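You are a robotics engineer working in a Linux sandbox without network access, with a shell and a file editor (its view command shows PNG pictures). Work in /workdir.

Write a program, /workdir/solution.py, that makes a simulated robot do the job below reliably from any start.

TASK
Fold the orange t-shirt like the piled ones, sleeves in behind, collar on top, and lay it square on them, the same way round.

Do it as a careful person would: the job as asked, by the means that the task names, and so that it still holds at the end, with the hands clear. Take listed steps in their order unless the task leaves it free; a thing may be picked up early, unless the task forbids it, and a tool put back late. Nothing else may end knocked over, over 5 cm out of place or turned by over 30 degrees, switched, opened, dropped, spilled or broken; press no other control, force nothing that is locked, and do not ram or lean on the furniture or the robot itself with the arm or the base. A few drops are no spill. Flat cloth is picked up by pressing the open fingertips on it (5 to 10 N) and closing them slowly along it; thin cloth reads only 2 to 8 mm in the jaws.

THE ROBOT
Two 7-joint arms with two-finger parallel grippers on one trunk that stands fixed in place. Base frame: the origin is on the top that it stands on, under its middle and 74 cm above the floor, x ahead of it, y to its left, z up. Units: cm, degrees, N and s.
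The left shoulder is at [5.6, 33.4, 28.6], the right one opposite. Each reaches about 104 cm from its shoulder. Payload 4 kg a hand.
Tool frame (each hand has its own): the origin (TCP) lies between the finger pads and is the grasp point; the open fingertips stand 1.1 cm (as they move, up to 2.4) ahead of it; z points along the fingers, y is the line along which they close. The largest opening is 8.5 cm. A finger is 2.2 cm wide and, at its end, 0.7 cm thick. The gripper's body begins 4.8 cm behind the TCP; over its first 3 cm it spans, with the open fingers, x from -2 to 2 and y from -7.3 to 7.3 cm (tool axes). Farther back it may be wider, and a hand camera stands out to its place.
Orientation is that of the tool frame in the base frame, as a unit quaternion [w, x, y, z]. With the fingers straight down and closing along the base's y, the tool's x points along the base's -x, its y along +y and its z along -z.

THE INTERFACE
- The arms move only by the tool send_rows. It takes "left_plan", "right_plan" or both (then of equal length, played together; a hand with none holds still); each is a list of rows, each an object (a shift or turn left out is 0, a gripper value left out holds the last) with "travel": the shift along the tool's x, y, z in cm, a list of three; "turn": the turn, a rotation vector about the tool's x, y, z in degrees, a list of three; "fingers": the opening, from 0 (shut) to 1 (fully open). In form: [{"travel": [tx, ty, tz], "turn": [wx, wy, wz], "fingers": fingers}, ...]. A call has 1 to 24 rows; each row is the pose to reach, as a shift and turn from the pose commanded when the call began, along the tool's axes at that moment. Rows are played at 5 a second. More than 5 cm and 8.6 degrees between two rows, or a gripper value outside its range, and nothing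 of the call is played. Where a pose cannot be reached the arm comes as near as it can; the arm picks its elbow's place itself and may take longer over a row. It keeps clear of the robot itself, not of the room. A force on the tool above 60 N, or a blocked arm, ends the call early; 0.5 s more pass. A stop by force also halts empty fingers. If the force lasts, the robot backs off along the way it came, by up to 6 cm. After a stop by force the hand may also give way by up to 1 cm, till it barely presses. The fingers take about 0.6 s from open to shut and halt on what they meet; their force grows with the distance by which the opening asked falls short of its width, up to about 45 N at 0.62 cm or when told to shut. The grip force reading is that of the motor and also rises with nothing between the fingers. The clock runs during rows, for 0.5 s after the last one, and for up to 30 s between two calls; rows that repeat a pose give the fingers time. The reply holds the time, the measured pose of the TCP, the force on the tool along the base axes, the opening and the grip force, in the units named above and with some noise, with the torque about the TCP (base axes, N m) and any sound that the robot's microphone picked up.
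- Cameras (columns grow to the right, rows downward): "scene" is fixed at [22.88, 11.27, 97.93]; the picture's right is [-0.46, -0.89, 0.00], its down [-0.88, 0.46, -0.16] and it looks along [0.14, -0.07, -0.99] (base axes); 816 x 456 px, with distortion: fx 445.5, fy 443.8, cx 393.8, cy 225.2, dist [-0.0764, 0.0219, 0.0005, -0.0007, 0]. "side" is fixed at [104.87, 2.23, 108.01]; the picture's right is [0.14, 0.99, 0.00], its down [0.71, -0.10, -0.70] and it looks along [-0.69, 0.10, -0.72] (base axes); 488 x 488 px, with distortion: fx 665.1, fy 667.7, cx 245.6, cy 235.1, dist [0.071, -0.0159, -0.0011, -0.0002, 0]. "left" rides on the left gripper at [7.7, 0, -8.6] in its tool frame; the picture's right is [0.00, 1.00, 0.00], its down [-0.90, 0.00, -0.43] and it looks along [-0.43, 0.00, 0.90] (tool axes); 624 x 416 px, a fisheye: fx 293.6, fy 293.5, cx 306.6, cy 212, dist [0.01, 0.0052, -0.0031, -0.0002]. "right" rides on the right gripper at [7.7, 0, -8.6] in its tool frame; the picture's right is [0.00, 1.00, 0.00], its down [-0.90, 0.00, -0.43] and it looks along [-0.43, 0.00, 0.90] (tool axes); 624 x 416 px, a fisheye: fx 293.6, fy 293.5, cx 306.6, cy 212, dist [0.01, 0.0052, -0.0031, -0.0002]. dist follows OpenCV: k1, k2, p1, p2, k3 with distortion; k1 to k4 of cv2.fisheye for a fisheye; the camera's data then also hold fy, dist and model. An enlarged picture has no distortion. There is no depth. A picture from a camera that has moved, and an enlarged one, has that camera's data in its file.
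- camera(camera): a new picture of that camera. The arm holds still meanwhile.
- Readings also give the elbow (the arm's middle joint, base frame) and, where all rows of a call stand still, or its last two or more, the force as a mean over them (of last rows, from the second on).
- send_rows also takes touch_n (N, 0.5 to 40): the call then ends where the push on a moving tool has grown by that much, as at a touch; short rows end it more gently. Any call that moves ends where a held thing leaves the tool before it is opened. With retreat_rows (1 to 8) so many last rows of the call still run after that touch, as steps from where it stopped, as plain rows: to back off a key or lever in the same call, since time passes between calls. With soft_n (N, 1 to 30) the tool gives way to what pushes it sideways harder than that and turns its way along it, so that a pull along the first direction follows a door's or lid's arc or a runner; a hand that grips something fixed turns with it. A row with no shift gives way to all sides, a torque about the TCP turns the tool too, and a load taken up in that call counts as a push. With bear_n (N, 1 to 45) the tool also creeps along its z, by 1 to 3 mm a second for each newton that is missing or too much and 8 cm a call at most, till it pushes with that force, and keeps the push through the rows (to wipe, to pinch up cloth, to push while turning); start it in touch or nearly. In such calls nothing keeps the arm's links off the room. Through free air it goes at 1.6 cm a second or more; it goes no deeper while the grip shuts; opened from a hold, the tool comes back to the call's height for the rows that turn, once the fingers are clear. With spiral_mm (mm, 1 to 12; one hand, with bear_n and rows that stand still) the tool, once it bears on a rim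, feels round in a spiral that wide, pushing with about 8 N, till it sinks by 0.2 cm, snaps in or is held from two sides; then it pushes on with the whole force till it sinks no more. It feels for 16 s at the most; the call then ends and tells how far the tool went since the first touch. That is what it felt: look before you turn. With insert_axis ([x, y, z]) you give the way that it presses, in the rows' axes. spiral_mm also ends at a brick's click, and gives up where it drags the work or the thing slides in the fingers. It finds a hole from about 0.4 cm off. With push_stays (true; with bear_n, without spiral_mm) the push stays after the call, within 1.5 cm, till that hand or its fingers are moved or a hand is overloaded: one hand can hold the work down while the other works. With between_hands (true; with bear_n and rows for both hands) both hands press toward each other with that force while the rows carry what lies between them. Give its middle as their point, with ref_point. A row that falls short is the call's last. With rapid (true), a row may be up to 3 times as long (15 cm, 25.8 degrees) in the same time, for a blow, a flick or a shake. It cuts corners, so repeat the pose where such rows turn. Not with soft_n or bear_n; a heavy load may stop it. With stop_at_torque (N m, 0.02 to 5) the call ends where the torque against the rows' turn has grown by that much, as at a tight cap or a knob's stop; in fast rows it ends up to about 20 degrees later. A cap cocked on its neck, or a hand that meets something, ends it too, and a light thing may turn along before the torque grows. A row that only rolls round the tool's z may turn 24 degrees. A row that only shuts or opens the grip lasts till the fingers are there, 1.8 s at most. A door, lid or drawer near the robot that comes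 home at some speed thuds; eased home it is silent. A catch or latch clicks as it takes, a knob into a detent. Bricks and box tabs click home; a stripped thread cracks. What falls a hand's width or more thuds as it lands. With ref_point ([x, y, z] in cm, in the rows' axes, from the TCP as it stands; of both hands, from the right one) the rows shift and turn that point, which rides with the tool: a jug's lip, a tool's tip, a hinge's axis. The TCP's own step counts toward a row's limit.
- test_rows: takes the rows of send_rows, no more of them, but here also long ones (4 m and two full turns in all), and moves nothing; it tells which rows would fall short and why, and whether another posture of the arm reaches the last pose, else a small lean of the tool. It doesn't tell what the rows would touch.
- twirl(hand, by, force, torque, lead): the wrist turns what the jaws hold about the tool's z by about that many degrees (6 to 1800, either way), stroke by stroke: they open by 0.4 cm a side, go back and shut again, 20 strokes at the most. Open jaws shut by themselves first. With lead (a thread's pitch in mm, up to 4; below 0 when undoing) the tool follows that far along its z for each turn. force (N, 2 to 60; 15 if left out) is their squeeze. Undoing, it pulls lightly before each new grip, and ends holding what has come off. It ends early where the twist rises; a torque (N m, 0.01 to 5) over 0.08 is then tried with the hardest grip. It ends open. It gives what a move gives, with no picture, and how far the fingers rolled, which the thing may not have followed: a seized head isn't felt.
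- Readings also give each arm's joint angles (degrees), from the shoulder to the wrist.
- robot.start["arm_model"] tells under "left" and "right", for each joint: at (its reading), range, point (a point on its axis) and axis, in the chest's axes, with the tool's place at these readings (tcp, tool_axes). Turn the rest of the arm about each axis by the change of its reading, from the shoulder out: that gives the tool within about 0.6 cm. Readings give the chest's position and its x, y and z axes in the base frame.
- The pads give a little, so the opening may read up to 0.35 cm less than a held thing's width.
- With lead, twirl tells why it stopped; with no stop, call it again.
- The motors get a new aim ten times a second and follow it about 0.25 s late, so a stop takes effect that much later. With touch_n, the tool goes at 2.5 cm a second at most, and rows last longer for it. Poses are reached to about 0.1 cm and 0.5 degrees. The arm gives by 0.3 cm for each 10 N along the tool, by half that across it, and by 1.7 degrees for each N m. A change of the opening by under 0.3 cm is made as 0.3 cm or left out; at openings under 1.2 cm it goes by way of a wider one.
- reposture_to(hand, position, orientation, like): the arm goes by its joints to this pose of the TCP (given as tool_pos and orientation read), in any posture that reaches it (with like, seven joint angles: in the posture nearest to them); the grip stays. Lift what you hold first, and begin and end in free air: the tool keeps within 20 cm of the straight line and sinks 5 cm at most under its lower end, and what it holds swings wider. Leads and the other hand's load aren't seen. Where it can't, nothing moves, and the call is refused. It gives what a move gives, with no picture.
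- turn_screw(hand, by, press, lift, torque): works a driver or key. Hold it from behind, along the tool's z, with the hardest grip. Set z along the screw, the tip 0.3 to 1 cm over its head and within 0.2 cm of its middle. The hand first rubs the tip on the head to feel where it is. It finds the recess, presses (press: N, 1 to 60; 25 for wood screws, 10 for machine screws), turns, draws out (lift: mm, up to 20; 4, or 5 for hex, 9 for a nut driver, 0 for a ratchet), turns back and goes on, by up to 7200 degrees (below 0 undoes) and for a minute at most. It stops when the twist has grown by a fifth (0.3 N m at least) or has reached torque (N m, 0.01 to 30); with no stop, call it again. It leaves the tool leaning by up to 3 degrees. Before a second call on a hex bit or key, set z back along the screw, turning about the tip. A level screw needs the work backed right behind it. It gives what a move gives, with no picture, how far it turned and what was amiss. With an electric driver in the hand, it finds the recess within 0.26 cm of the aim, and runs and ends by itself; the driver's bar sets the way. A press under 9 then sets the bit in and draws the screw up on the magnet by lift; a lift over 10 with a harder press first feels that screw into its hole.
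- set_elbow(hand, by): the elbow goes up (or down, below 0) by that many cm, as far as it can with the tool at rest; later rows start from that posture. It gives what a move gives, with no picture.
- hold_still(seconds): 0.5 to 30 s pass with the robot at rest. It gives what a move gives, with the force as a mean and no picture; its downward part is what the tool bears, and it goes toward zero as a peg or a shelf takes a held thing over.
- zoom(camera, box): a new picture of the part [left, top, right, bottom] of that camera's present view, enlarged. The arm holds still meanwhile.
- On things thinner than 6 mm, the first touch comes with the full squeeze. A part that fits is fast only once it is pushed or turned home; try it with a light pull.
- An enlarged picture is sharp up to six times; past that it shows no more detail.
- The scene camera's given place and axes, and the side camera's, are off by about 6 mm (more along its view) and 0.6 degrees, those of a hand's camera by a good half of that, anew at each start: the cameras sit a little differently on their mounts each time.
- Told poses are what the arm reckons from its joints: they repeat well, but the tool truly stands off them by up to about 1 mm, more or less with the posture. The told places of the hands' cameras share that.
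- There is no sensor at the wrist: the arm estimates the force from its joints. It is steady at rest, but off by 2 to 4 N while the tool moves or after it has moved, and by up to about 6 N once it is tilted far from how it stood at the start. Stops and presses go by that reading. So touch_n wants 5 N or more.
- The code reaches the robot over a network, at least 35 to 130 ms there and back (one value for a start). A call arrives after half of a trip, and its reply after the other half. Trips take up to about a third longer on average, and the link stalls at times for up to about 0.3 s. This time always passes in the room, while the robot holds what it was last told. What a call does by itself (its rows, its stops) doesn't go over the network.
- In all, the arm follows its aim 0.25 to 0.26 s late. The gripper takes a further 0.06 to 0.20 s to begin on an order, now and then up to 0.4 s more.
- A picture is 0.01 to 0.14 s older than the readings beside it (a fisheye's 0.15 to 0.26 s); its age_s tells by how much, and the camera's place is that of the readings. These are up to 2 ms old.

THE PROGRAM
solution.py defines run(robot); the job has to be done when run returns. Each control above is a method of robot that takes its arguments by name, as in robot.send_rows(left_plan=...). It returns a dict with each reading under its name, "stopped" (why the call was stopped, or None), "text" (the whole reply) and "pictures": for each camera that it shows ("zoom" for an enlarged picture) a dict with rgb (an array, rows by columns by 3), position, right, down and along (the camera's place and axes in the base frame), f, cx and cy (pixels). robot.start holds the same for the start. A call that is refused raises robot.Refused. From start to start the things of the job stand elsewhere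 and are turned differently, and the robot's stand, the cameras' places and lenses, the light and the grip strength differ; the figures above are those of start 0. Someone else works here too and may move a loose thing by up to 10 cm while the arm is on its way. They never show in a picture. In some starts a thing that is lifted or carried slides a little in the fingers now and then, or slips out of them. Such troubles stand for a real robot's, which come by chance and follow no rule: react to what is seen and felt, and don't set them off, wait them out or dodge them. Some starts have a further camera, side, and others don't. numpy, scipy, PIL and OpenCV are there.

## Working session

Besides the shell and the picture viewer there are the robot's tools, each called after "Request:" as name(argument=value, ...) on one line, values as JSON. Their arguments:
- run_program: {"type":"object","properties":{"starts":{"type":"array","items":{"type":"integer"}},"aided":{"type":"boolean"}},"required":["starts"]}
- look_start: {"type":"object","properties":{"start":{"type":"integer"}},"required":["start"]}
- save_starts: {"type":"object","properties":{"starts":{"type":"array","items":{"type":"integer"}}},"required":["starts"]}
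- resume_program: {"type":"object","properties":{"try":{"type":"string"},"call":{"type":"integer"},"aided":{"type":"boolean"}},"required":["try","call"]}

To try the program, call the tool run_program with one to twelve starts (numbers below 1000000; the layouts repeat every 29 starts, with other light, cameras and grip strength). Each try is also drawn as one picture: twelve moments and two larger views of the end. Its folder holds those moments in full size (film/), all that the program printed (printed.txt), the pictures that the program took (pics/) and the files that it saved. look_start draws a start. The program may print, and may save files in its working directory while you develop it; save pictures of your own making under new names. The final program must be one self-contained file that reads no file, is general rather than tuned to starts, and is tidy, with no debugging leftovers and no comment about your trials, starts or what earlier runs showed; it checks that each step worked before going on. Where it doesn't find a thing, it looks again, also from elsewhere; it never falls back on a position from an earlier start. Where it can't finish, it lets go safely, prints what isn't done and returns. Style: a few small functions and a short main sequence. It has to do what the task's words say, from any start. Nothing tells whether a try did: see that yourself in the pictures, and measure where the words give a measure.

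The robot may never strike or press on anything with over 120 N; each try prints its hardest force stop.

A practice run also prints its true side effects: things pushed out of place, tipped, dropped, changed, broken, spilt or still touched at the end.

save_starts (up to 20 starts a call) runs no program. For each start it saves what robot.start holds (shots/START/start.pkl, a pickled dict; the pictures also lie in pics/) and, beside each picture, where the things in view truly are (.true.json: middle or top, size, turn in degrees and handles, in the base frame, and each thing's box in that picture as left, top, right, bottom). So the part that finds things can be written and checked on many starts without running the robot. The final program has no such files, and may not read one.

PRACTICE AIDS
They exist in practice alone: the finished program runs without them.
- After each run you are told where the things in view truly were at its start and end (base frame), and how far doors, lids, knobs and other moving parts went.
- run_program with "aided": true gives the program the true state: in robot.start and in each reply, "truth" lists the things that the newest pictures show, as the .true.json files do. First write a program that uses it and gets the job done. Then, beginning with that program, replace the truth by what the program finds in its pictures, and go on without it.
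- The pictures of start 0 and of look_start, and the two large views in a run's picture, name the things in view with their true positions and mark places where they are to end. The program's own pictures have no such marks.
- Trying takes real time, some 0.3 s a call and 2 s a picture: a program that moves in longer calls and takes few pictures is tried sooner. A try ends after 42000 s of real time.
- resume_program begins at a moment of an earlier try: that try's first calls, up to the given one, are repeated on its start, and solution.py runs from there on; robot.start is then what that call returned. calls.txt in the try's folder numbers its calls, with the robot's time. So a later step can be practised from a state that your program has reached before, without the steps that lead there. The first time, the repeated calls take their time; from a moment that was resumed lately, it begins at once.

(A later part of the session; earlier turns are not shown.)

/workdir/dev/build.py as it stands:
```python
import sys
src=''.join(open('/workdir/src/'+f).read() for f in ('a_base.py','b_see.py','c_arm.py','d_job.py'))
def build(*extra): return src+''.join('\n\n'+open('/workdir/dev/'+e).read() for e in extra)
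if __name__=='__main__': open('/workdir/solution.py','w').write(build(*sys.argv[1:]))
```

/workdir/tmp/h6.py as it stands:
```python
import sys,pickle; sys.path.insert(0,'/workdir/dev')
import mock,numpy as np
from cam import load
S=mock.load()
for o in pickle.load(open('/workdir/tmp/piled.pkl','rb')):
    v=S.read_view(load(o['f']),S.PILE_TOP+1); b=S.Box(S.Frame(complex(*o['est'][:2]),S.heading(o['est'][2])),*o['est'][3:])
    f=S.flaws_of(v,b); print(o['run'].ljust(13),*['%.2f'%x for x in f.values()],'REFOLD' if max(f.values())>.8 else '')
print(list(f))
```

```bash
cd /workdir && python3 dev/build.py && python3 tmp/f10.py 024 && sed -i 's/S.PILE_TOP+1)/S.PILE_TOP+1.8)/' tmp/h6.py && python3 tmp/h6.py && python3 tmp/f2.py 024 && cp tmp/a.png tmp/b.png && python3 tmp/i1.py
```

```text
16
024_start551  0.30 0.49 0.22 0.26 0.41 0.20 0.72 0.00 
024_start553  0.46 0.76 0.42 0.39 0.50 0.23 0.00 0.00 
024_start558  0.60 0.58 0.73 0.60 0.76 0.19 0.30 0.00 
024_start560  0.87 0.85 0.42 0.43 0.65 0.21 0.23 0.00 REFOLD
024_start560  0.81 0.85 1.23 0.57 0.83 0.29 0.10 0.00 REFOLD
024_start560  0.31 0.45 0.42 0.37 0.54 0.29 0.06 0.00 
024_start566  0.59 0.95 0.64 0.37 0.72 0.19 0.81 0.00 REFOLD
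024_start566  0.60 0.30 0.87 0.52 0.80 0.79 0.42 0.00 REFOLD
024_start567  0.26 0.11 0.42 0.33 0.56 0.21 0.05 0.00 
024_start572  0.58 0.36 0.50 0.46 0.67 0.17 0.24 0.00 
024_start573  0.20 0.10 0.42 0.51 0.52 0.25 0.09 0.00 
024_start574  0.16 0.24 0.63 0.43 0.63 0.39 0.33 0.00 
024_start575  0.36 0.41 0.63 0.20 0.67 0.21 0.38 0.00 
024_start577  0.96 1.51 1.43 0.47 1.03 0.56 2.03 0.06 REFOLD
024_start577  0.50 0.39 0.67 0.57 0.60 0.20 0.24 0.00 
024_start578  0.64 0.35 0.77 0.24 0.66 0.35 0.14 0.00 
['its edges are off those of the pile', 'its size is not that of the others', 'something sticks out', 'it is not smooth', 'it is not square', 'its front and collar do not show on top', 'its collar is off the middle', 'the pile shows beside it']
024_start551  est -0.5 -1.1  0.6 | top 10.2 bottom -11.3 | top L  8.2 R  -8.4 bottom L  8.0 R  -8.9 | neck 10.6  1.3 rel  1.4 z 8.1 pile  116 strip 43.0 18.9
024_start553  est -0.6 -0.1  0.2 | top  9.4 bottom -11.0 | top L  7.2 R  -8.5 bottom L  7.5 R  -8.5 | neck  9.3 -0.4 rel  0.3 z 9.2 pile -171 strip 42.6 18.9
024_start558  est -0.0 -0.2 -0.1 | top  9.1 bottom -12.1 | top L  7.9 R -10.0 bottom L  7.9 R  -8.0 | neck  9.8 -1.1 rel -0.0 z 8.5 pile  123 strip 42.6 18.6
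024_start560  est -0.2  1.2 -2.9 | top  8.8 bottom -12.1 | top L  9.6 R  -7.3 bottom L  8.6 R  -7.4 | neck  9.5  0.6 rel -0.6 z 9.1 pile   26 strip 42.7 18.8
024_start560  est -0.2  0.4  0.6 | top  8.0 bottom -11.5 | top L 10.7 R  -8.1 bottom L  7.7 R  -8.7 | neck  9.7  0.5 rel -0.8 z 8.5 pile   26 strip 42.8 18.4
024_start560  est -0.4  0.3  0.4 | top 10.2 bottom -11.1 | top L  7.8 R  -8.5 bottom L  7.7 R  -7.4 | neck 10.3  0.4 rel  0.8 z 8.7 pile   26 strip 43.3 19.3
024_start566  est -0.1 -0.2  0.6 | top  8.3 bottom -11.4 | top L 10.2 R -10.6 bottom L  8.6 R  -8.3 | neck  9.5 -1.9 rel -1.7 z 8.1 pile  149 strip 43.4 19.3
024_start566  est -0.1 -0.2  0.9 | top  9.3 bottom -10.3 | top L  9.9 R  -7.0 bottom L  6.6 R  -8.9 | neck  9.5  8.0 rel  6.6 z 9.0 pile  149 strip 43.3 18.1
024_start567  est -0.3 -0.5  0.8 | top  9.3 bottom -11.3 | top L  8.5 R  -9.1 bottom L  8.0 R  -9.1 | neck  9.3 -0.3 rel  0.0 z 8.5 pile  106 strip 43.0 19.2
024_start572  est -0.4  0.9  0.0 | top  8.9 bottom -11.0 | top L 10.3 R  -8.3 bottom L  8.4 R  -7.2 | neck  9.8  0.6 rel -0.4 z 8.6 pile  180 strip 42.3 18.3
024_start573  est  0.2 -0.1  0.5 | top 10.5 bottom -10.1 | top L  9.3 R  -8.3 bottom L  7.4 R  -8.2 | neck 11.2 -0.5 rel -1.0 z 8.2 pile -147 strip 43.3 18.2
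024_start574  est -0.8  0.0  0.6 | top  8.8 bottom -11.2 | top L  8.4 R  -8.9 bottom L  7.6 R  -7.5 | neck 10.5  0.7 rel  0.9 z 10.2 pile  151 strip 43.2 17.7
024_start575  est  0.5 -0.2 -0.5 | top 10.6 bottom -10.4 | top L  8.9 R  -7.7 bottom L  8.4 R  -7.6 | neck 10.5  1.1 rel  0.5 z 8.2 pile  109 strip 42.9 18.8
024_start577  est -0.7 -0.6  1.5 | top  9.9 bottom -10.6 | top L 12.1 R -10.4 bottom L  7.0 R  -9.3 | neck 10.9 -5.3 rel -6.1 z 8.6 pile  154 strip 44.0 19.3
024_start577  est -0.7 -0.6  1.5 | top  8.6 bottom -11.2 | top L  9.0 R -10.0 bottom L  6.8 R  -9.1 | neck  9.2 -0.3 rel  0.2 z 8.1 pile  154 strip 43.5 18.4
024_start578  est -0.0  0.2  1.1 | top  9.1 bottom -10.3 | top L 11.3 R  -8.2 bottom L  8.0 R  -8.1 | neck 11.3  1.3 rel -0.2 z 8.6 pile -160 strip 42.8 18.5
[ -0.3  -0.    0.4   9.3 -11.1   9.3  -8.7   7.8  -8.3  10.1   0.3  -0.
   8.6]
[0.3 0.6 1.  0.8 0.6 1.3 1.  0.6 0.7 0.7 2.5 2.4 0.5]
024_start551  17.5 17.4 18.0 18.6 18.8 len 43.0 | piled  8.8/ 9.2  8.8/ 9.3  8.8/ 9.5  8.7/ 9.1  8.3/ 8.7 size 24.0 x 18.2
024_start553  15.6 15.7 16.9 18.1 19.0 len 42.6 | piled  8.3/ 8.6  8.5/ 8.7  8.0/ 8.8  7.8/ 8.4  7.9/ 8.3 size 22.7 x 17.3
024_start558  16.2 16.6 17.2 18.1 18.6 len 42.6 | piled  8.4/10.3  9.4/10.3  9.5/ 9.7  9.4/ 8.9  8.6/ 8.2 size 24.0 x 19.8
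024_start560  17.0 16.5 16.9 17.9 18.7 len 42.7 | piled  9.0/ 8.5  8.9/ 8.6  9.2/ 8.7  8.5/ 8.7  7.3/ 8.4 size 25.0 x 17.9
024_start560  18.0 17.2 17.1 18.1 18.4 len 42.8 | piled 10.3/ 9.1 10.3/ 9.2  9.4/ 9.2  8.3/ 8.9  8.0/ 8.5 size 25.0 x 19.5
024_start560  16.6 16.0 16.3 18.1 19.2 len 43.3 | piled  9.1/ 9.0  9.1/ 8.9  8.9/ 8.6  8.5/ 8.3  8.3/ 7.8 size 24.2 x 18.1
024_start566  19.3 19.1 18.8 18.9 18.5 len 43.4 | piled 10.9/10.4 11.0/10.4 10.4/ 9.7  9.8/ 9.2  9.3/ 8.4 size 22.4 x 21.4
024_start566  15.9 16.0 16.4 17.5 18.0 len 43.3 | piled 11.0/ 7.9 11.0/ 7.7 10.2/ 8.4  9.0/ 8.2  8.1/ 8.5 size 23.5 x 19.5
024_start567  17.5 17.6 18.1 18.8 19.2 len 43.0 | piled  9.3/ 9.7  9.4/ 9.7  9.2/ 9.3  8.9/ 9.0  8.7/ 8.5 size 23.3 x 19.1
024_start572  17.6 16.9 17.0 17.6 18.7 len 42.3 | piled 10.5/ 9.0 10.5/ 9.0 11.0/ 8.8  9.5/ 8.2  9.0/ 7.5 size 22.8 x 20.0
024_start573  15.7 15.6 16.3 17.4 18.1 len 43.3 | piled  9.6/ 9.1  9.9/ 9.3  9.7/ 9.0  9.2/ 8.5  8.6/ 8.2 size 23.2 x 19.1
024_start574  16.6 16.2 16.2 16.8 17.6 len 43.2 | piled  9.2/ 9.1  9.4/ 9.2  8.9/ 8.8  8.3/ 8.2  8.1/ 8.1 size 22.7 x 18.7
024_start575  17.6 17.3 17.5 18.3 18.9 len 42.9 | piled 10.5/ 9.1 10.3/ 9.5  9.8/ 9.7  9.2/ 9.0  8.6/ 8.4 size 22.9 x 20.2
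024_start577  17.0 16.5 16.8 18.3 19.0 len 44.0 | piled 11.9/11.0 11.5/10.6 10.5/10.0  9.0/ 9.6  8.0/ 9.0 size 23.8 x 23.0
024_start577  16.9 16.2 16.2 17.5 18.4 len 43.5 | piled  9.3/10.8  9.0/10.9  8.4/10.6  8.3/ 9.9  7.3/ 9.9 size 22.1 x 20.2
024_start578  17.8 17.5 17.0 17.5 18.5 len 42.8 | piled 11.1/ 8.7 10.8/ 8.7 10.2/ 8.1  9.4/ 8.4  8.8/ 8.4 size 23.3 x 19.8
[ 17.   16.8  17.1  18.   18.6  19.2  19.2  18.7  17.6  16.7  23.4  19.5
  11.4 -12. ]
[0.9 0.9 0.7 0.5 0.4 1.4 1.3 0.9 0.7 0.5 0.8 1.3 0.6 0.7]
```

```bash
cd /workdir && python3 dev/brief.py $(ls runs | grep ^024) | grep -v '\[\] .*[ lr](.*,[23])[2-6]\.[0-9]* $' | cut -c1-330
```

```text
== 024_start551

11 t34 [1.86 1.72 0.82 1.27 1.19 1.97] draw_out r(36,12,2)3.0 
13 t37 [] draw_out r(36,12,0)0.6 ->r(30,-18) 
30 t64 [] open_out l(17,18,1)0.4 r(29,-18,1)0.65 taut42 ->l(23,29) r(9,-10) 
45 t90 [0.45 0.45 0.49 1.22 1.25 1.35] spread l(46,8,2)3.48 r(33,-15,2)3.48 
48 t96 [] spread l(46,9,0)0.15 r(32,-14,0)0.53 
52 t102 [] spread l(44,8,0)0.4 ->l(36,-21) r(9,-20) 
68 t133 [0.55 0.54 0.35 0.60 0.95 0.85 RFF] spread l(38,-11,2)3.48 r(11,-20,3)3.55 
71 t138 [] spread l(38,-9,0)0.45 r(11,-19,1)0.4 ->l(51,-8) r(27,-22) 
85 t163 [0.61 0.61 0.46 0.64 1.01 1.35] spread l(18,15,2)3.48 r(35,23,2)3.48 
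88 t169 [] spread l(19,14,1)0.28 r(35,22,1)0.47 ->l(18,21) r(36,18) 
103 t196 [0.36 0.35 0.62 1.21 1.04 0.66 RTF 0.58 0.23] tuck l(24,20,2)3.55 r(10,-15,2)3.48 
106 t201 [] tuck l(25,19,0)0.35 r(10,-15,1)0.35 ->l(23,20) r(8,-14) 
119 t217 [0.62 0.12] tuck l(38,14,2)3.48 r(25,-20,2)3.55 
122 t222 [] tuck l(38,14,0)0.47 r(25,-20,0)0.65 ->l(39,13) r(26,-21) <box (24.9,0.3) 67.1 43.0 x 18.9> 
137 t243 [0.65 0.10] pile_up l(30,-3,2)5.95 r(19,1,2)6.05 
140 t249 [] pile_up l(30,-3,0)0.72 r(19,1,1)0.88 ->l(57,21) r(47,16) <flaws {edges: 0.31, size: 0.51, sticks: 0.22, smooth: 0.26, square: 0.41, front: 0.21, collar: 0.74, pile: 0.0}> <The shirt lies folded on the pile.>
== 024_start553

11 t35 [1.75 1.72 0.90 1.27 1.16 1.96] draw_out r(22,-5,2)3.09 
13 t38 [] draw_out r(22,-5,1)0.44 ->r(35,-47) 
30 t69 [] open_out l(27,-12,0)0.17 r(34,-48,0)0.63 
34 t75 [] open_out l(28,-13,0)0.21 taut45 ->l(17,-5) r(9,-49) 
49 t103 [1.32 1.16 0.58 0.73 0.85 1.64] spread l(21,-3,2)3.57 r(43,-18,2)3.57 
52 t109 [] spread l(20,-4,0)0.4 r(42,-20,0)0.36 ->l(48,1) r(21,0) 
68 t143 [1.54 0.55 0.81 0.59 0.27 1.44] spread l(18,-14,2)3.57 r(26,-38,2)3.53 
71 t149 [] spread l(19,-14,0)0.32 r(28,-37,0)0.21 ->l(18,-40) r(43,-45) 
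86 t176 [0.53 0.52 0.17 0.52 RTT 0.55 0.12] tuck l(45,-7,2)3.49 r(39,-42,2)3.49 
89 t182 [] tuck l(45,-7,0)0.32 r(39,-42,0)0.27 ->l(47,-7) r(41,-42) 
102 t201 [0.44 0.13] tuck l(29,-4,2)3.57 r(25,-40,2)3.49 
105 t207 [] tuck l(29,-4,0)0.32 r(25,-41,1)0.32 ->l(28,-4) r(24,-40) <box (34.8,-24.1) -98.6 42.6 x 18.9> 
120 t229 [0.52 0.12] pile_up l(29,-22,2)6.05 r(40,-23,2)6.05 
123 t235 [] pile_up l(30,-22,1)0.76 r(41,-23,0)0.53 ->l(36,21) r(38,10) <flaws {edges: 0.48, size: 0.77, sticks: 0.43, smooth: 0.39, square: 0.5, front: 0.22, collar: 0.02, pile: 0.0}> <The shirt lies folded on the pile.>
== 024_start558

11 t35 [1.87 1.73 0.83 1.28 1.20 1.96] draw_out r(39,17,2)2.95 
13 t39 [] draw_out r(39,17,0)0.4 ->r(33,-20) 
31 t72 [] open_out l(19,17,1)0.32 r(32,-20,1)0.43 taut43 ->l(26,26) r(11,-13) 
47 t101 [0.32 0.32 0.43 1.25 1.24 1.33] spread l(49,4,2)3.56 r(36,-19,2)3.56 
50 t106 [] spread l(48,5,0)0.4 r(35,-18,0)0.36 ->l(36,-22) r(10,-18) 
67 t137 [0.41 0.40 0.27 0.47 RTT 0.44 0.16] tuck l(22,20,2)3.49 r(15,-15,2)3.56 
70 t142 [] tuck l(22,20,1)0.43 r(15,-15,0)0.47 ->l(20,20) r(13,-14) 
83 t160 [0.45 0.12] tuck l(36,18,2)3.49 r(30,-18,2)3.49 
86 t165 [] tuck l(36,18,0)0.47 r(30,-18,0)0.65 ->l(37,18) r(31,-18) <box (25.2,1.9) 79.9 42.6 x 18.6> 
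101 t186 [0.48 0.18] pile_up l(31,-1,2)6.01 r(20,1,2)6.05 
104 t191 [] pile_up l(31,-1,0)0.79 r(20,2,1)0.72 ->l(64,18) r(55,12) <flaws {edges: 0.59, size: 0.56, sticks: 0.73, smooth: 0.6, square: 0.75, front: 0.23, collar: 0.23, pile: 0.0}> <The shirt lies folded on the pile.>
== 024_start560

11 t37 [1.92 1.72 0.45 1.28 1.18 1.96] draw_out r(25,5,2)2.95 
13 t40 [] draw_out r(25,5,0)0.43 ->r(32,32) 
31 t76 [] open_out l(33,33,0)0.43 r(45,-4,0)0.48 taut44 ->l(30,46) r(16,5) 
46 t102 [0.55 0.55 0.52 1.21 1.19 1.29] spread l(54,29,2)3.55 r(43,4,2)3.48 
49 t108 [] spread l(53,29,0)0.36 r(42,5,0)0.41 ->l(68,-18) r(42,-22) 
62 t135 [0.59 0.59 0.51 0.88 0.58 0.88 RFT] spread l(67,-16,2)3.55 r(41,-17,2)3.48 
65 t141 [] spread l(66,-14,1)0.48 r(40,-17,1)0.19 ->l(16,31) r(17,5) 
80 t172 [0.72 0.72 0.28 0.73 RFF] spread l(19,30,3)3.53 r(23,4,2)3.48 
83 t178 [] spread l(20,31,1)0.36 r(24,5,0)0.41 ->l(37,49) r(17,32) 
99 t210 [0.41 0.40 0.20 0.45 RTT 0.47 0.11] tuck l(36,45,2)3.53 r(55,14,2)3.48 
102 t215 [] tuck l(36,45,0)0.41 r(55,14,0)0.41 ->l(38,46) r(57,16) 
115 t235 [0.62 0.12] tuck l(24,36,3)3.55 r(44,6,2)3.48 
118 t241 [] tuck l(24,36,1)0.29 r(44,6,0)0.41 ->l(23,36) r(43,6) <box (41.3,26.0) -57.6 42.7 x 18.8> 
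133 t264 [0.49 0.16] pile_up l(45,30,2)6.05 r(36,24,2)6.05 
136 t270 [] pile_up l(45,30,1)0.67 r(36,24,1)0.77 ->l(12,-9) r(16,-19) <flaws {edges: 0.87, size: 0.83, sticks: 0.42, smooth: 0.43, square: 0.65, front: 0.23, collar: 0.19, pile: 0.0}> <Folding again: its edges are off those of the pile> <box (23.4,-10.1) 25.1 24.4 x 17.6> 
152 t298 [0.14] spread l(29,-0,6)3.48 r(35,-11,6)3.48 
155 t303 [] spread l(29,-1,4)0.41 r(34,-12,5)0.67 ->l(54,37) r(63,30) 
167 t326 [1.48 1.24 0.58 0.95 1.28 1.36] draw_out l(27,8,2)3.07 
169 t329 [] draw_out l(27,8,0)0.43 ->l(30,45) 
186 t358 [] open_out l(30,46,0)0.36 r(44,9,0)0.36 taut45 ->l(31,46) r(16,5) 
202 t388 [1.44 1.32 0.54 0.60 0.64 1.54] spread l(46,12,2)3.55 r(22,3,2)3.48 
205 t393 [] spread l(46,13,0)0.36 r(22,4,0)0.55 ->l(64,18) r(52,-4) 
220 t417 [0.50 0.49 0.66 0.99 0.96 0.72 RTT 0.74 0.29] tuck l(27,32,2)3.48 r(58,16,2)3.55 
223 t422 [] tuck l(27,32,0)0.41 r(58,16,1)0.29 ->l(28,33) r(59,18) 
236 t441 [0.63 0.24] tuck l(22,17,2)3.48 r(55,3,2)3.48 
239 t446 [] tuck l(22,17,0)0.31 r(55,3,0)0.41 ->l(22,16) r(54,2) <box (42.0,17.6) -24.3 42.8 x 18.4> 
254 t469 [0.52 0.11] pile_up l(43,24,2)6.0 r(39,14,2)6.05 
257 t476 [] pile_up l(44,24,1)0.65 r(39,14,1)0.72 ->l(12,-11) r(17,-20) <flaws {edges: 0.81, size: 0.86, sticks: 1.23, smooth: 0.57, square: 0.83, front: 0.3, collar: 0.14, pile: 0.0}> <Folding again: something sticks out> <box (23.8,-11.7) 34.6 24.0 x 19.2> 
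274 t506 [0.18] spread l(28,-1,6)3.55 r(35,-11,6)3.48 
277 t512 [] spread l(28,-2,4)0.31 r(34,-12,5)0.24 <Setback: the shirt has slipped from the fingers> ->l(41,22) 
290 t537 [1.86 1.77 1.50 1.63 1.63 2.00] draw_out l(44,18,2)3.07 
292 t541 [] draw_out l(44,18,1)0.41 ->l(35,43) 
309 t572 [] open_out l(34,43,0)0.29 r(48,9,0)0.31 taut49 ->l(31,48) r(15,3) 
326 t604 [1.47 1.36 0.61 0.73 0.59 1.53] spread l(36,44,2)3.48 r(47,20,2)3.48 
329 t609 [] spread l(36,43,0)0.6 r(46,20,0)0.24 ->l(60,22) r(36,18) 
345 t638 [0.40 0.40 0.36 1.05 0.68 0.55 RTT 0.52 0.18] tuck l(41,18,2)3.48 r(46,-18,2)3.55 
348 t643 [] tuck l(41,18,0)0.36 r(47,-18,0)0.41 ->l(39,17) r(45,-18) 
361 t662 [0.67 0.15] tuck l(54,21,2)3.55 r(62,-14,2)3.48 
364 t667 [] tuck l(54,21,0)0.36 r(62,-14,0)0.41 ->l(55,22) r(63,-14) <box (50.5,1.8) 101.9 43.3 x 19.3> 
379 t692 [0.70 0.11] pile_up l(44,-1,2)6.05 r(55,2,2)6.05 
382 t698 [] pile_up l(45,-1,1)1.08 r(56,2,0)0.72 ->l(12,-11) r(17,-20) <flaws {edges: 0.31, size: 0.45, sticks: 0.42, smooth: 0.37, square: 0.54, front: 0.31, collar: 0.07, pile: 0.0}> <The shirt lies folded on the pile.>
== 024_start566

11 t36 [1.74 1.73 1.27 1.26 1.18 1.97] draw_out r(22,-3,2)3.0 
13 t40 [] draw_out r(22,-3,0)0.42 ->r(30,-50) 
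30 t71 [] open_out l(24,-12,1)0.42 r(29,-51,0)0.57 taut42 ->l(14,-10) r(7,-51) 
46 t102 [0.54 0.54 0.57 1.23 1.26 1.35] spread l(40,-25,2)3.5 r(33,-51,2)3.57 
49 t107 [] spread l(38,-25,0)0.42 r(32,-51,0)0.46 ->l(19,1) r(46,1) 
63 t136 [0.54 0.54 0.21 0.73 RFT] spread l(19,-2,2)3.57 r(46,-3,2)3.5 
66 t141 [] spread l(19,-4,0)0.46 r(45,-4,0)0.3 ->l(54,-25) r(37,-45) 
83 t175 [0.53 0.53 0.24 0.79 RTT 0.75 0.10] tuck l(9,-17,2)3.57 r(37,-40,2)3.53 
86 t180 [] tuck l(9,-17,0)0.3 r(37,-40,0)0.3 ->l(8,-18) r(36,-42) 
99 t201 [0.86 0.13] tuck l(18,-5,2)3.5 r(47,-28,2)3.5 
102 t206 [] tuck l(18,-5,0)0.42 r(47,-28,0)0.49 ->l(18,-4) r(48,-28) <box (27.1,-22.7) 142.0 43.4 x 19.3> 
117 t230 [0.79 0.12] pile_up l(31,-19,3)6.04 r(24,-28,2)6.04 
120 t236 [] pile_up l(32,-19,1)0.72 r(25,-28,1)0.8 ->l(42,11) r(37,2) <flaws {edges: 0.58, size: 0.95, sticks: 0.64, smooth: 0.37, square: 0.72, front: 0.2, collar: 0.81, pile: 0.0}> <Folding again: its size is not that of the others> <box (30.4,11.6) 148.6 22.0 x 21.1> 
137 t265 [0.12] spread l(26,22,6)3.53 r(20,10,6)3.57 
140 t270 [] spread l(27,21,5)0.11 r(21,10,5)0.65 
142 t274 [] spread l(26,20,6)5.09 
144 t277 [] spread l(27,19,5)0.42 ->l(9,-12) r(9,-23) 
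159 t313 [1.29 1.23 0.94 1.13 1.07 1.40] draw_out l(7,-19,2)3.0 
161 t317 [] draw_out l(7,-19,0)0.3 ->l(45,-38) 
178 t351 [] open_out l(14,-12,0)0.19 r(45,-37,0)0.46 taut46 ->l(15,-7) r(7,-52) 
194 t382 [1.71 0.96 0.56 1.20 1.05 1.41] spread l(18,-6,2)3.5 r(36,-27,2)3.53 
197 t387 [] spread l(17,-8,0)0.42 r(36,-27,0)0.53 ->l(51,-36) r(27,-49) 
212 t422 [0.34 0.33 0.53 1.07 1.03 0.62 RFF] spread l(48,-32,3)3.5 r(26,-47,2)3.57 
215 t427 [] spread l(47,-32,1)0.23 r(26,-46,1)0.46 ->l(49,-41) r(25,-50) 
230 t460 [0.34 0.34 0.51 0.85 0.88 0.57 RFF] spread l(46,-40,3)3.53 r(22,-47,2)3.5 
233 t465 [] spread l(46,-40,1)0.46 r(22,-46,0)0.3 ->l(50,-36) r(28,-49) 
249 t499 [0.64 0.64 0.48 0.82 0.90 0.78 RTF 0.79 0.50] tuck l(20,-10,2)3.5 r(32,-45,2)3.53 
252 t504 [] tuck l(20,-10,0)0.27 r(32,-45,0)0.57 ->l(18,-10) r(30,-46) 
266 t529 [1.35 0.33] tuck l(32,-7,2)3.53 r(46,-37,2)3.5 
269 t534 [] tuck l(32,-7,0)0.49 r(46,-37,0)0.61 ->l(33,-6) r(46,-36) <box (32.8,-25.5) 108.4 43.3 x 18.1> 
284 t558 [0.89 0.60] pile_up l(39,-25,2)6.04 r(28,-28,2)6.08 
287 t564 [] pile_up l(39,-25,1)0.46 r(29,-28,1)0.72 ->l(42,11) r(37,2) <flaws {edges: 0.57, size: 0.31, sticks: 0.86, smooth: 0.52, square: 0.8, front: 0.79, collar: 0.45, pile: 0.0}> <The shirt lies folded on the pile.>
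== 024_start567

11 t36 [1.75 1.73 1.31 1.28 1.17 1.97] draw_out r(26,13,2)2.96 
13 t40 [] draw_out r(26,13,0)0.49 ->r(30,-18) 
30 t69 [] open_out l(17,18,1)0.41 r(29,-18,1)0.64 taut44 ->l(23,29) r(8,-12) 
46 t96 [0.57 0.56 0.47 1.20 1.21 1.34] spread l(45,8,2)3.48 r(33,-16,2)3.48 
49 t102 [] spread l(44,8,0)0.29 r(32,-15,0)0.35 ->l(36,-21) r(10,-21) 
65 t132 [0.39 0.40 0.26 0.46 RFF] spread l(36,-13,2)3.57 r(10,-20,3)3.57 
68 t137 [] spread l(36,-12,1)0.43 r(10,-19,1)0.43 ->l(36,-21) r(9,-21) 
82 t163 [0.68 0.69 0.38 0.65 0.87 1.02] spread l(16,16,2)3.51 r(40,14,2)3.48 
85 t168 [] spread l(16,15,0)0.35 r(40,13,0)0.32 ->l(20,19) r(43,11) 
101 t195 [0.52 0.52 0.23 0.98 RTT 0.95 0.12] tuck l(23,16,2)3.48 r(9,-18,2)3.57 
104 t200 [] tuck l(23,16,0)0.35 r(9,-18,1)0.35 ->l(21,16) r(8,-18) 
117 t219 [0.71 0.15] tuck l(36,12,2)3.57 r(25,-24,2)3.51 
120 t224 [] tuck l(36,12,0)0.41 r(25,-23,1)0.41 ->l(37,11) r(26,-24) <box (23.0,-3.3) 70.5 43.0 x 19.2> 
136 t249 [0.66 0.12] pile_up l(28,-6,2)6.03 r(18,-3,2)6.0 
139 t254 [] pile_up l(28,-7,0)0.87 r(18,-3,1)0.75 ->l(52,20) r(41,18) <flaws {edges: 0.28, size: 0.12, sticks: 0.42, smooth: 0.33, square: 0.56, front: 0.22, collar: 0.01, pile: 0.0}> <The shirt lies folded on the pile.>
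== 024_start572

11 t35 [1.73 1.73 0.87 1.28 1.15 1.97] draw_out r(23,-22,3)3.08 
13 t38 [] draw_out r(23,-22,1)0.36 ->r(27,-55) 
31 t74 [] open_out l(32,-16,0)0.23 r(27,-55,0)0.4 taut43 ->l(11,-13) r(10,-56) 
48 t102 [0.66 0.66 0.60 1.20 1.20 1.36] spread l(43,-28,2)3.48 r(39,-54,2)3.48 
51 t107 [] spread l(42,-28,1)0.36 r(37,-54,0)0.36 ->l(51,-7) r(24,-3) 
65 t135 [0.37 0.38 0.46 0.78 0.81 0.64 RFT] spread l(48,-11,2)3.56 r(25,-8,2)3.48 
68 t141 [] spread l(48,-12,0)0.4 r(24,-8,0)0.33 ->l(28,-5) r(51,-14) 
86 t179 [0.45 0.44 0.29 0.68 RTT 0.72 0.11] tuck l(47,-14,2)3.48 r(39,-47,2)3.52 
89 t184 [] tuck l(48,-14,0)0.56 r(39,-47,0)0.48 ->l(49,-15) r(41,-47) 
102 t204 [0.40 0.12] tuck l(33,-9,2)3.56 r(24,-44,2)3.48 
105 t210 [] tuck l(33,-9,0)0.4 r(24,-45,1)0.29 ->l(32,-9) r(24,-44) <box (35.9,-29.2) -103.8 42.3 x 18.3> 
121 t241 [0.52 0.10] pile_up l(31,-27,2)6.04 r(42,-29,3)6.04 
124 t247 [] pile_up l(32,-27,0)0.64 r(42,-29,1)0.64 ->l(37,13) r(37,2) <flaws {edges: 0.58, size: 0.36, sticks: 0.5, smooth: 0.45, square: 0.67, front: 0.17, collar: 0.24, pile: 0.0}> <The shirt lies folded on the pile.>
== 024_start573

11 t34 [1.74 1.73 1.44 1.27 1.17 1.97] draw_out r(27,0,2)2.97 
13 t37 [] draw_out r(27,0,0)0.64 ->r(35,-48) 
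30 t66 [] open_out l(30,-10,1)0.64 r(34,-47,0)0.76 taut41 ->l(14,-12) r(6,-53) 
47 t98 [0.60 0.50 0.60 1.22 1.25 1.29] spread l(42,-28,2)3.47 r(34,-54,2)3.47 
50 t104 [] spread l(40,-28,0)0.37 r(33,-54,0)0.23 ->l(25,-0) r(50,-5) 
66 t130 [0.51 0.51 0.27 0.82 RTT 0.75 0.12] tuck l(45,-8,2)3.56 r(36,-44,2)3.56 
69 t136 [] tuck l(45,-8,0)0.6 r(36,-44,0)0.44 ->l(47,-8) r(38,-44) 
83 t156 [0.68 0.11] tuck l(30,-4,2)3.52 r(23,-41,3)3.56 
86 t162 [] tuck l(30,-5,0)0.37 r(23,-41,1)0.32 ->l(29,-4) r(22,-41) <box (33.3,-24.9) -102.2 43.3 x 18.2> 
101 t186 [0.75 0.12] pile_up l(28,-23,2)6.05 r(39,-25,3)6.05 
104 t191 [] pile_up l(28,-23,0)0.85 r(39,-25,1)0.64 ->l(29,24) r(35,15) <flaws {edges: 0.2, size: 0.11, sticks: 0.42, smooth: 0.51, square: 0.52, front: 0.26, collar: 0.11, pile: 0.0}> <The shirt lies folded on the pile.>
== 024_start574

11 t38 [1.75 1.73 1.45 1.26 1.17 1.97] draw_out r(27,-6,2)3.01 
13 t41 [] draw_out r(27,-6,0)0.49 ->r(32,-50) 
30 t70 [] open_out l(26,-12,1)0.59 r(32,-49,0)0.59 taut45 ->l(14,-8) r(7,-52) 
47 t100 [0.50 0.50 0.51 1.22 1.24 1.33] spread l(40,-26,2)3.47 r(34,-52,3)3.56 
50 t105 [] spread l(39,-25,1)0.43 r(33,-51,1)0.43 ->l(49,-41) r(24,-50) 
65 t142 [0.65 0.65 0.34 0.77 0.94 0.70 RFT] spread l(47,-40,2)3.47 r(22,-46,2)3.47 
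68 t147 [] spread l(47,-39,1)0.2 r(23,-45,0)0.43 ->l(56,-28) r(40,-48) 
84 t178 [0.55 0.55 0.35 0.84 RTT 0.88 0.15] tuck l(13,-19,2)3.53 r(40,-42,2)3.56 
87 t183 [] tuck l(13,-19,0)0.56 r(40,-42,0)0.36 ->l(12,-21) r(39,-44) 
100 t201 [1.05 0.18] tuck l(21,-8,2)3.47 r(50,-29,2)3.53 
103 t206 [] tuck l(21,-8,0)0.68 r(50,-29,0)0.23 ->l(22,-7) r(50,-28) <box (30.7,-24.2) 142.1 43.2 x 17.7> 
119 t232 [0.87 0.14] pile_up l(35,-21,3)6.05 r(28,-30,2)5.99 
122 t238 [] pile_up l(35,-21,1)0.56 r(28,-30,0)0.72 ->l(36,11) r(31,1) <flaws {edges: 0.15, size: 0.25, sticks: 0.63, smooth: 0.43, square: 0.63, front: 0.36, collar: 0.19, pile: 0.0}> <The shirt lies folded on the pile.>
== 024_start575

11 t34 [1.76 1.73 0.85 1.28 1.20 1.97] draw_out l(34,16,2)3.04 
13 t38 [] draw_out l(34,16,1)0.48 ->l(23,-15) 
30 t67 [] open_out l(33,23,1)0.36 r(23,-14,1)0.36 taut44 ->l(28,36) r(13,-5) 
47 t95 [0.55 0.43 0.47 1.24 1.25 1.26] spread l(52,16,2)3.52 r(40,-8,2)3.52 
50 t100 [] spread l(51,16,0)0.28 r(39,-7,0)0.32 ->l(41,-13) r(14,-13) 
68 t138 [0.50 0.50 0.25 0.87 RTT 0.78 0.14] tuck l(18,27,2)3.52 r(19,-10,2)3.48 
71 t143 [] tuck l(18,27,1)0.6 r(19,-10,0)0.36 ->l(16,27) r(17,-10) 
84 t164 [0.73 0.13] tuck l(31,28,2)3.52 r(34,-9,2)3.48 
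87 t169 [] tuck l(31,28,0)0.44 r(35,-9,0)0.56 ->l(32,28) r(36,-9) <box (25.6,9.6) 94.5 42.9 x 18.8> 
104 t199 [0.64 0.15] pile_up l(31,9,2)6.0 r(20,8,2)6.0 
107 t204 [] pile_up l(32,9,0)0.84 r(20,8,1)0.76 ->l(57,34) r(46,31) <flaws {edges: 0.37, size: 0.43, sticks: 0.63, smooth: 0.2, square: 0.67, front: 0.19, collar: 0.39, pile: 0.0}> <The shirt lies folded on the pile.>
== 024_start577

11 t34 [1.74 1.73 1.17 1.26 1.18 1.97] draw_out r(23,-8,2)3.04 
13 t38 [] draw_out r(23,-8,0)0.48 ->r(25,-55) 
30 t68 [] open_out l(26,-17,1)0.48 r(25,-55,0)0.48 taut43 ->l(14,-10) r(7,-52) 
46 t97 [0.64 0.64 0.51 1.20 1.23 1.36] spread l(42,-27,2)3.49 r(32,-52,2)3.49 
49 t103 [] spread l(41,-27,0)0.32 r(31,-51,0)0.32 ->l(17,-4) r(43,-4) 
66 t136 [0.61 0.61 0.27 0.96 RTT 0.84 0.12] tuck l(39,-9,2)3.51 r(38,-46,2)3.51 
69 t141 [] tuck l(39,-9,0)0.41 r(38,-46,0)0.41 ->l(41,-9) r(40,-46) 
82 t159 [0.90 0.12] tuck l(23,-8,2)3.56 r(23,-46,2)3.56 
85 t164 [] tuck l(23,-9,0)0.52 r(23,-46,0)0.32 ->l(22,-8) r(22,-46) <box (31.1,-27.8) -90.1 44.0 x 19.3> 
101 t187 [0.92 0.16] pile_up l(26,-27,2)6.01 r(37,-27,2)6.01 
103 t191 [] pile_up r(37,-27,1)6.01 
    103 pile_up/pinch/press_and_close !! stopped in row 1 (right hand): the force on the tool changed by as much as was asked (hand on the other arm);
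 
104 t193 [] pile_up l(26,-27,0)0.8 r(37,-27,1)0.32 ->l(37,6) r(33,-3) <flaws {edges: 0.97, size: 1.51, sticks: 1.44, smooth: 0.48, square: 1.03, front: 0.55, collar: 2.03, pile: 0.06}> <Folding again: its collar is off the middle> <box (23.3,5.2) 149.0 22.9 x 22.7> 
121 t218 [0.33] spread l(20,13,6)3.56 r(15,3,7)3.56 
124 t222 [] spread l(20,14,5)0.28 r(15,3,5)0.43 ->l(16,-49) r(26,-54) 
    131 spread/let_go/glide !! None ['right hand out of reach, approached as far as the arm can: row 2 (row 2: joint 6, 7 at its end (1 is at the shoulder); short by 0.6 cm and 2.0 degrees)']
 
138 t262 [0.86 0.85 0.79 1.04 1.20 1.46] draw_out r(35,-16,2)3.04 
140 t265 [] draw_out r(35,-16,0)0.15 
144 t271 [] draw_out r(35,-17,0)0.43 ->r(25,-55) 
161 t299 [] open_out l(22,-14,0)0.36 r(27,-57,0)0.24 taut51 ->l(15,-7) r(6,-56) 
177 t328 [1.44 1.26 0.61 0.78 0.60 1.44] spread l(26,-11,2)3.49 r(36,-34,2)3.56 
180 t333 [] spread l(25,-12,0)0.28 r(36,-34,0)0.36 ->l(47,-43) r(22,-47) 
199 t377 [0.53 0.52 0.33 0.83 RTT 0.75 0.11] tuck l(35,-7,2)3.49 r(44,-42,2)3.51 
202 t382 [] tuck l(35,-7,0)0.56 r(44,-42,0)0.52 ->l(37,-6) r(46,-41) 
215 t402 [0.67 0.11] tuck l(20,-10,2)3.49 r(31,-45,2)3.49 
218 t407 [] tuck l(20,-10,0)0.32 r(31,-45,0)0.32 ->l(19,-10) r(30,-45) <box (32.8,-25.9) -75.0 43.5 x 18.4> 
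234 t430 [0.81 0.12] pile_up l(28,-25,2)6.01 r(38,-24,2)6.03 
    235 pile_up/pinch/press_and_close !! stopped in row 1 (left hand): the force on the tool changed by as much as was asked (hand on the other arm); t
 
237 t435 [] pile_up l(28,-26,2)0.0 r(38,-24,1)0.88 
240 t442 [] pile_up l(29,-26,0)6.03 
    240 pile_up/pinch/press_and_close !! stopped in row 1 (left hand): the force on the tool changed by as much as was asked (hand on the other arm); t
 
241 t444 [] pile_up l(29,-26,0)0.43 ->l(37,6) r(33,-3) <flaws {edges: 0.5, size: 0.4, sticks: 0.67, smooth: 0.57, square: 0.6, front: 0.2, collar: 0.24, pile: 0.0}> <The shirt lies folded on the pile.>
== 024_start578

11 t34 [1.73 1.73 1.16 1.26 1.17 1.96] draw_out r(24,-20,2)2.96 
13 t38 [] draw_out r(24,-20,1)0.21 ->r(35,-48) 
29 t65 [] open_out l(29,-11,1)0.27 r(34,-45,1)0.36 taut37 ->l(13,-16) r(6,-52) 
45 t95 [2.02 1.22 0.60 1.19 1.08 1.66] spread l(31,-44,2)3.57 r(8,-52,2)3.57 
48 t101 [] spread l(31,-44,1)0.27 r(8,-52,1)0.27 ->l(25,-0) r(50,-5) 
63 t132 [0.67 0.66 0.64 0.85 1.30 1.49] spread l(27,-3,2)3.49 r(48,-4,2)3.57 
66 t137 [] spread l(28,-5,0)0.32 r(48,-6,0)0.32 ->l(25,0) r(45,1) 
78 t159 [0.80 0.79 0.74 0.87 1.33 1.34] draw_out r(44,-2,2)3.0 
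80 t162 [] draw_out r(44,-2,0)0.53 ->r(35,-48) 
97 t192 [] open_out l(39,-9,1)0.48 r(35,-46,0)0.44 taut40 ->l(13,-14) r(6,-53) 
113 t221 [2.09 1.35 0.49 1.25 1.13 1.74] spread l(26,-42,2)3.53 r(8,-52,2)3.53 
116 t226 [] spread l(25,-41,1)0.36 r(7,-52,0)0.53 ->l(27,-1) r(48,-4) 
130 t255 [0.74 0.74 0.58 1.03 1.23 1.40] draw_out r(48,-3,2)3.04 
132 t259 [] draw_out r(48,-3,0)0.32 ->r(35,-47) 
148 t286 [] open_out l(35,-11,1)0.21 r(34,-48,0)0.27 taut43 ->l(14,-10) r(7,-52) 
164 t314 [1.46 0.49 0.54 0.85 0.98 1.04] spread l(18,-9,2)3.53 r(42,-21,2)3.49 
167 t319 [] spread l(17,-10,0)0.4 r(41,-22,0)0.23 ->l(48,1) r(22,1) 
184 t353 [0.35 0.33 0.50 0.96 0.68 0.66 RTT 0.65 0.41] tuck l(44,-3,2)3.49 r(42,-39,2)3.49 
187 t358 [] tuck l(44,-3,0)0.48 r(42,-39,0)0.48 ->l(46,-3) r(44,-39) 
200 t377 [0.74 0.37] tuck l(28,-2,2)3.53 r(27,-39,2)3.49 
203 t382 [] tuck l(29,-2,0)0.48 r(27,-39,1)0.27 ->l(28,-2) r(26,-39) <box (35.6,-21.8) -91.2 42.8 x 18.5> 
220 t411 [0.71 0.23] pile_up l(31,-20,2)6.01 r(42,-21,3)6.05 
223 t417 [] pile_up l(31,-20,0)0.8 r(42,-20,1)0.44 ->l(31,22) r(35,12) <flaws {edges: 0.64, size: 0.35, sticks: 0.77, smooth: 0.24, square: 0.66, front: 0.34, collar: 0.14, pile: 0.0}> <The shirt lies folded on the pile.>
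```

```bash
cd /workdir; wc -l src/*.py solution.py; ls runs | tail -15
```

```text
    68 src/a_base.py
   227 src/b_see.py
   284 src/c_arm.py
   695 src/d_job.py
  1274 solution.py
  2548 total
023_start547
023_start548
023_start550
024_start551
024_start553
024_start558
024_start560
024_start566
024_start567
024_start572
024_start573
024_start574
024_start575
024_start577
024_start578
```

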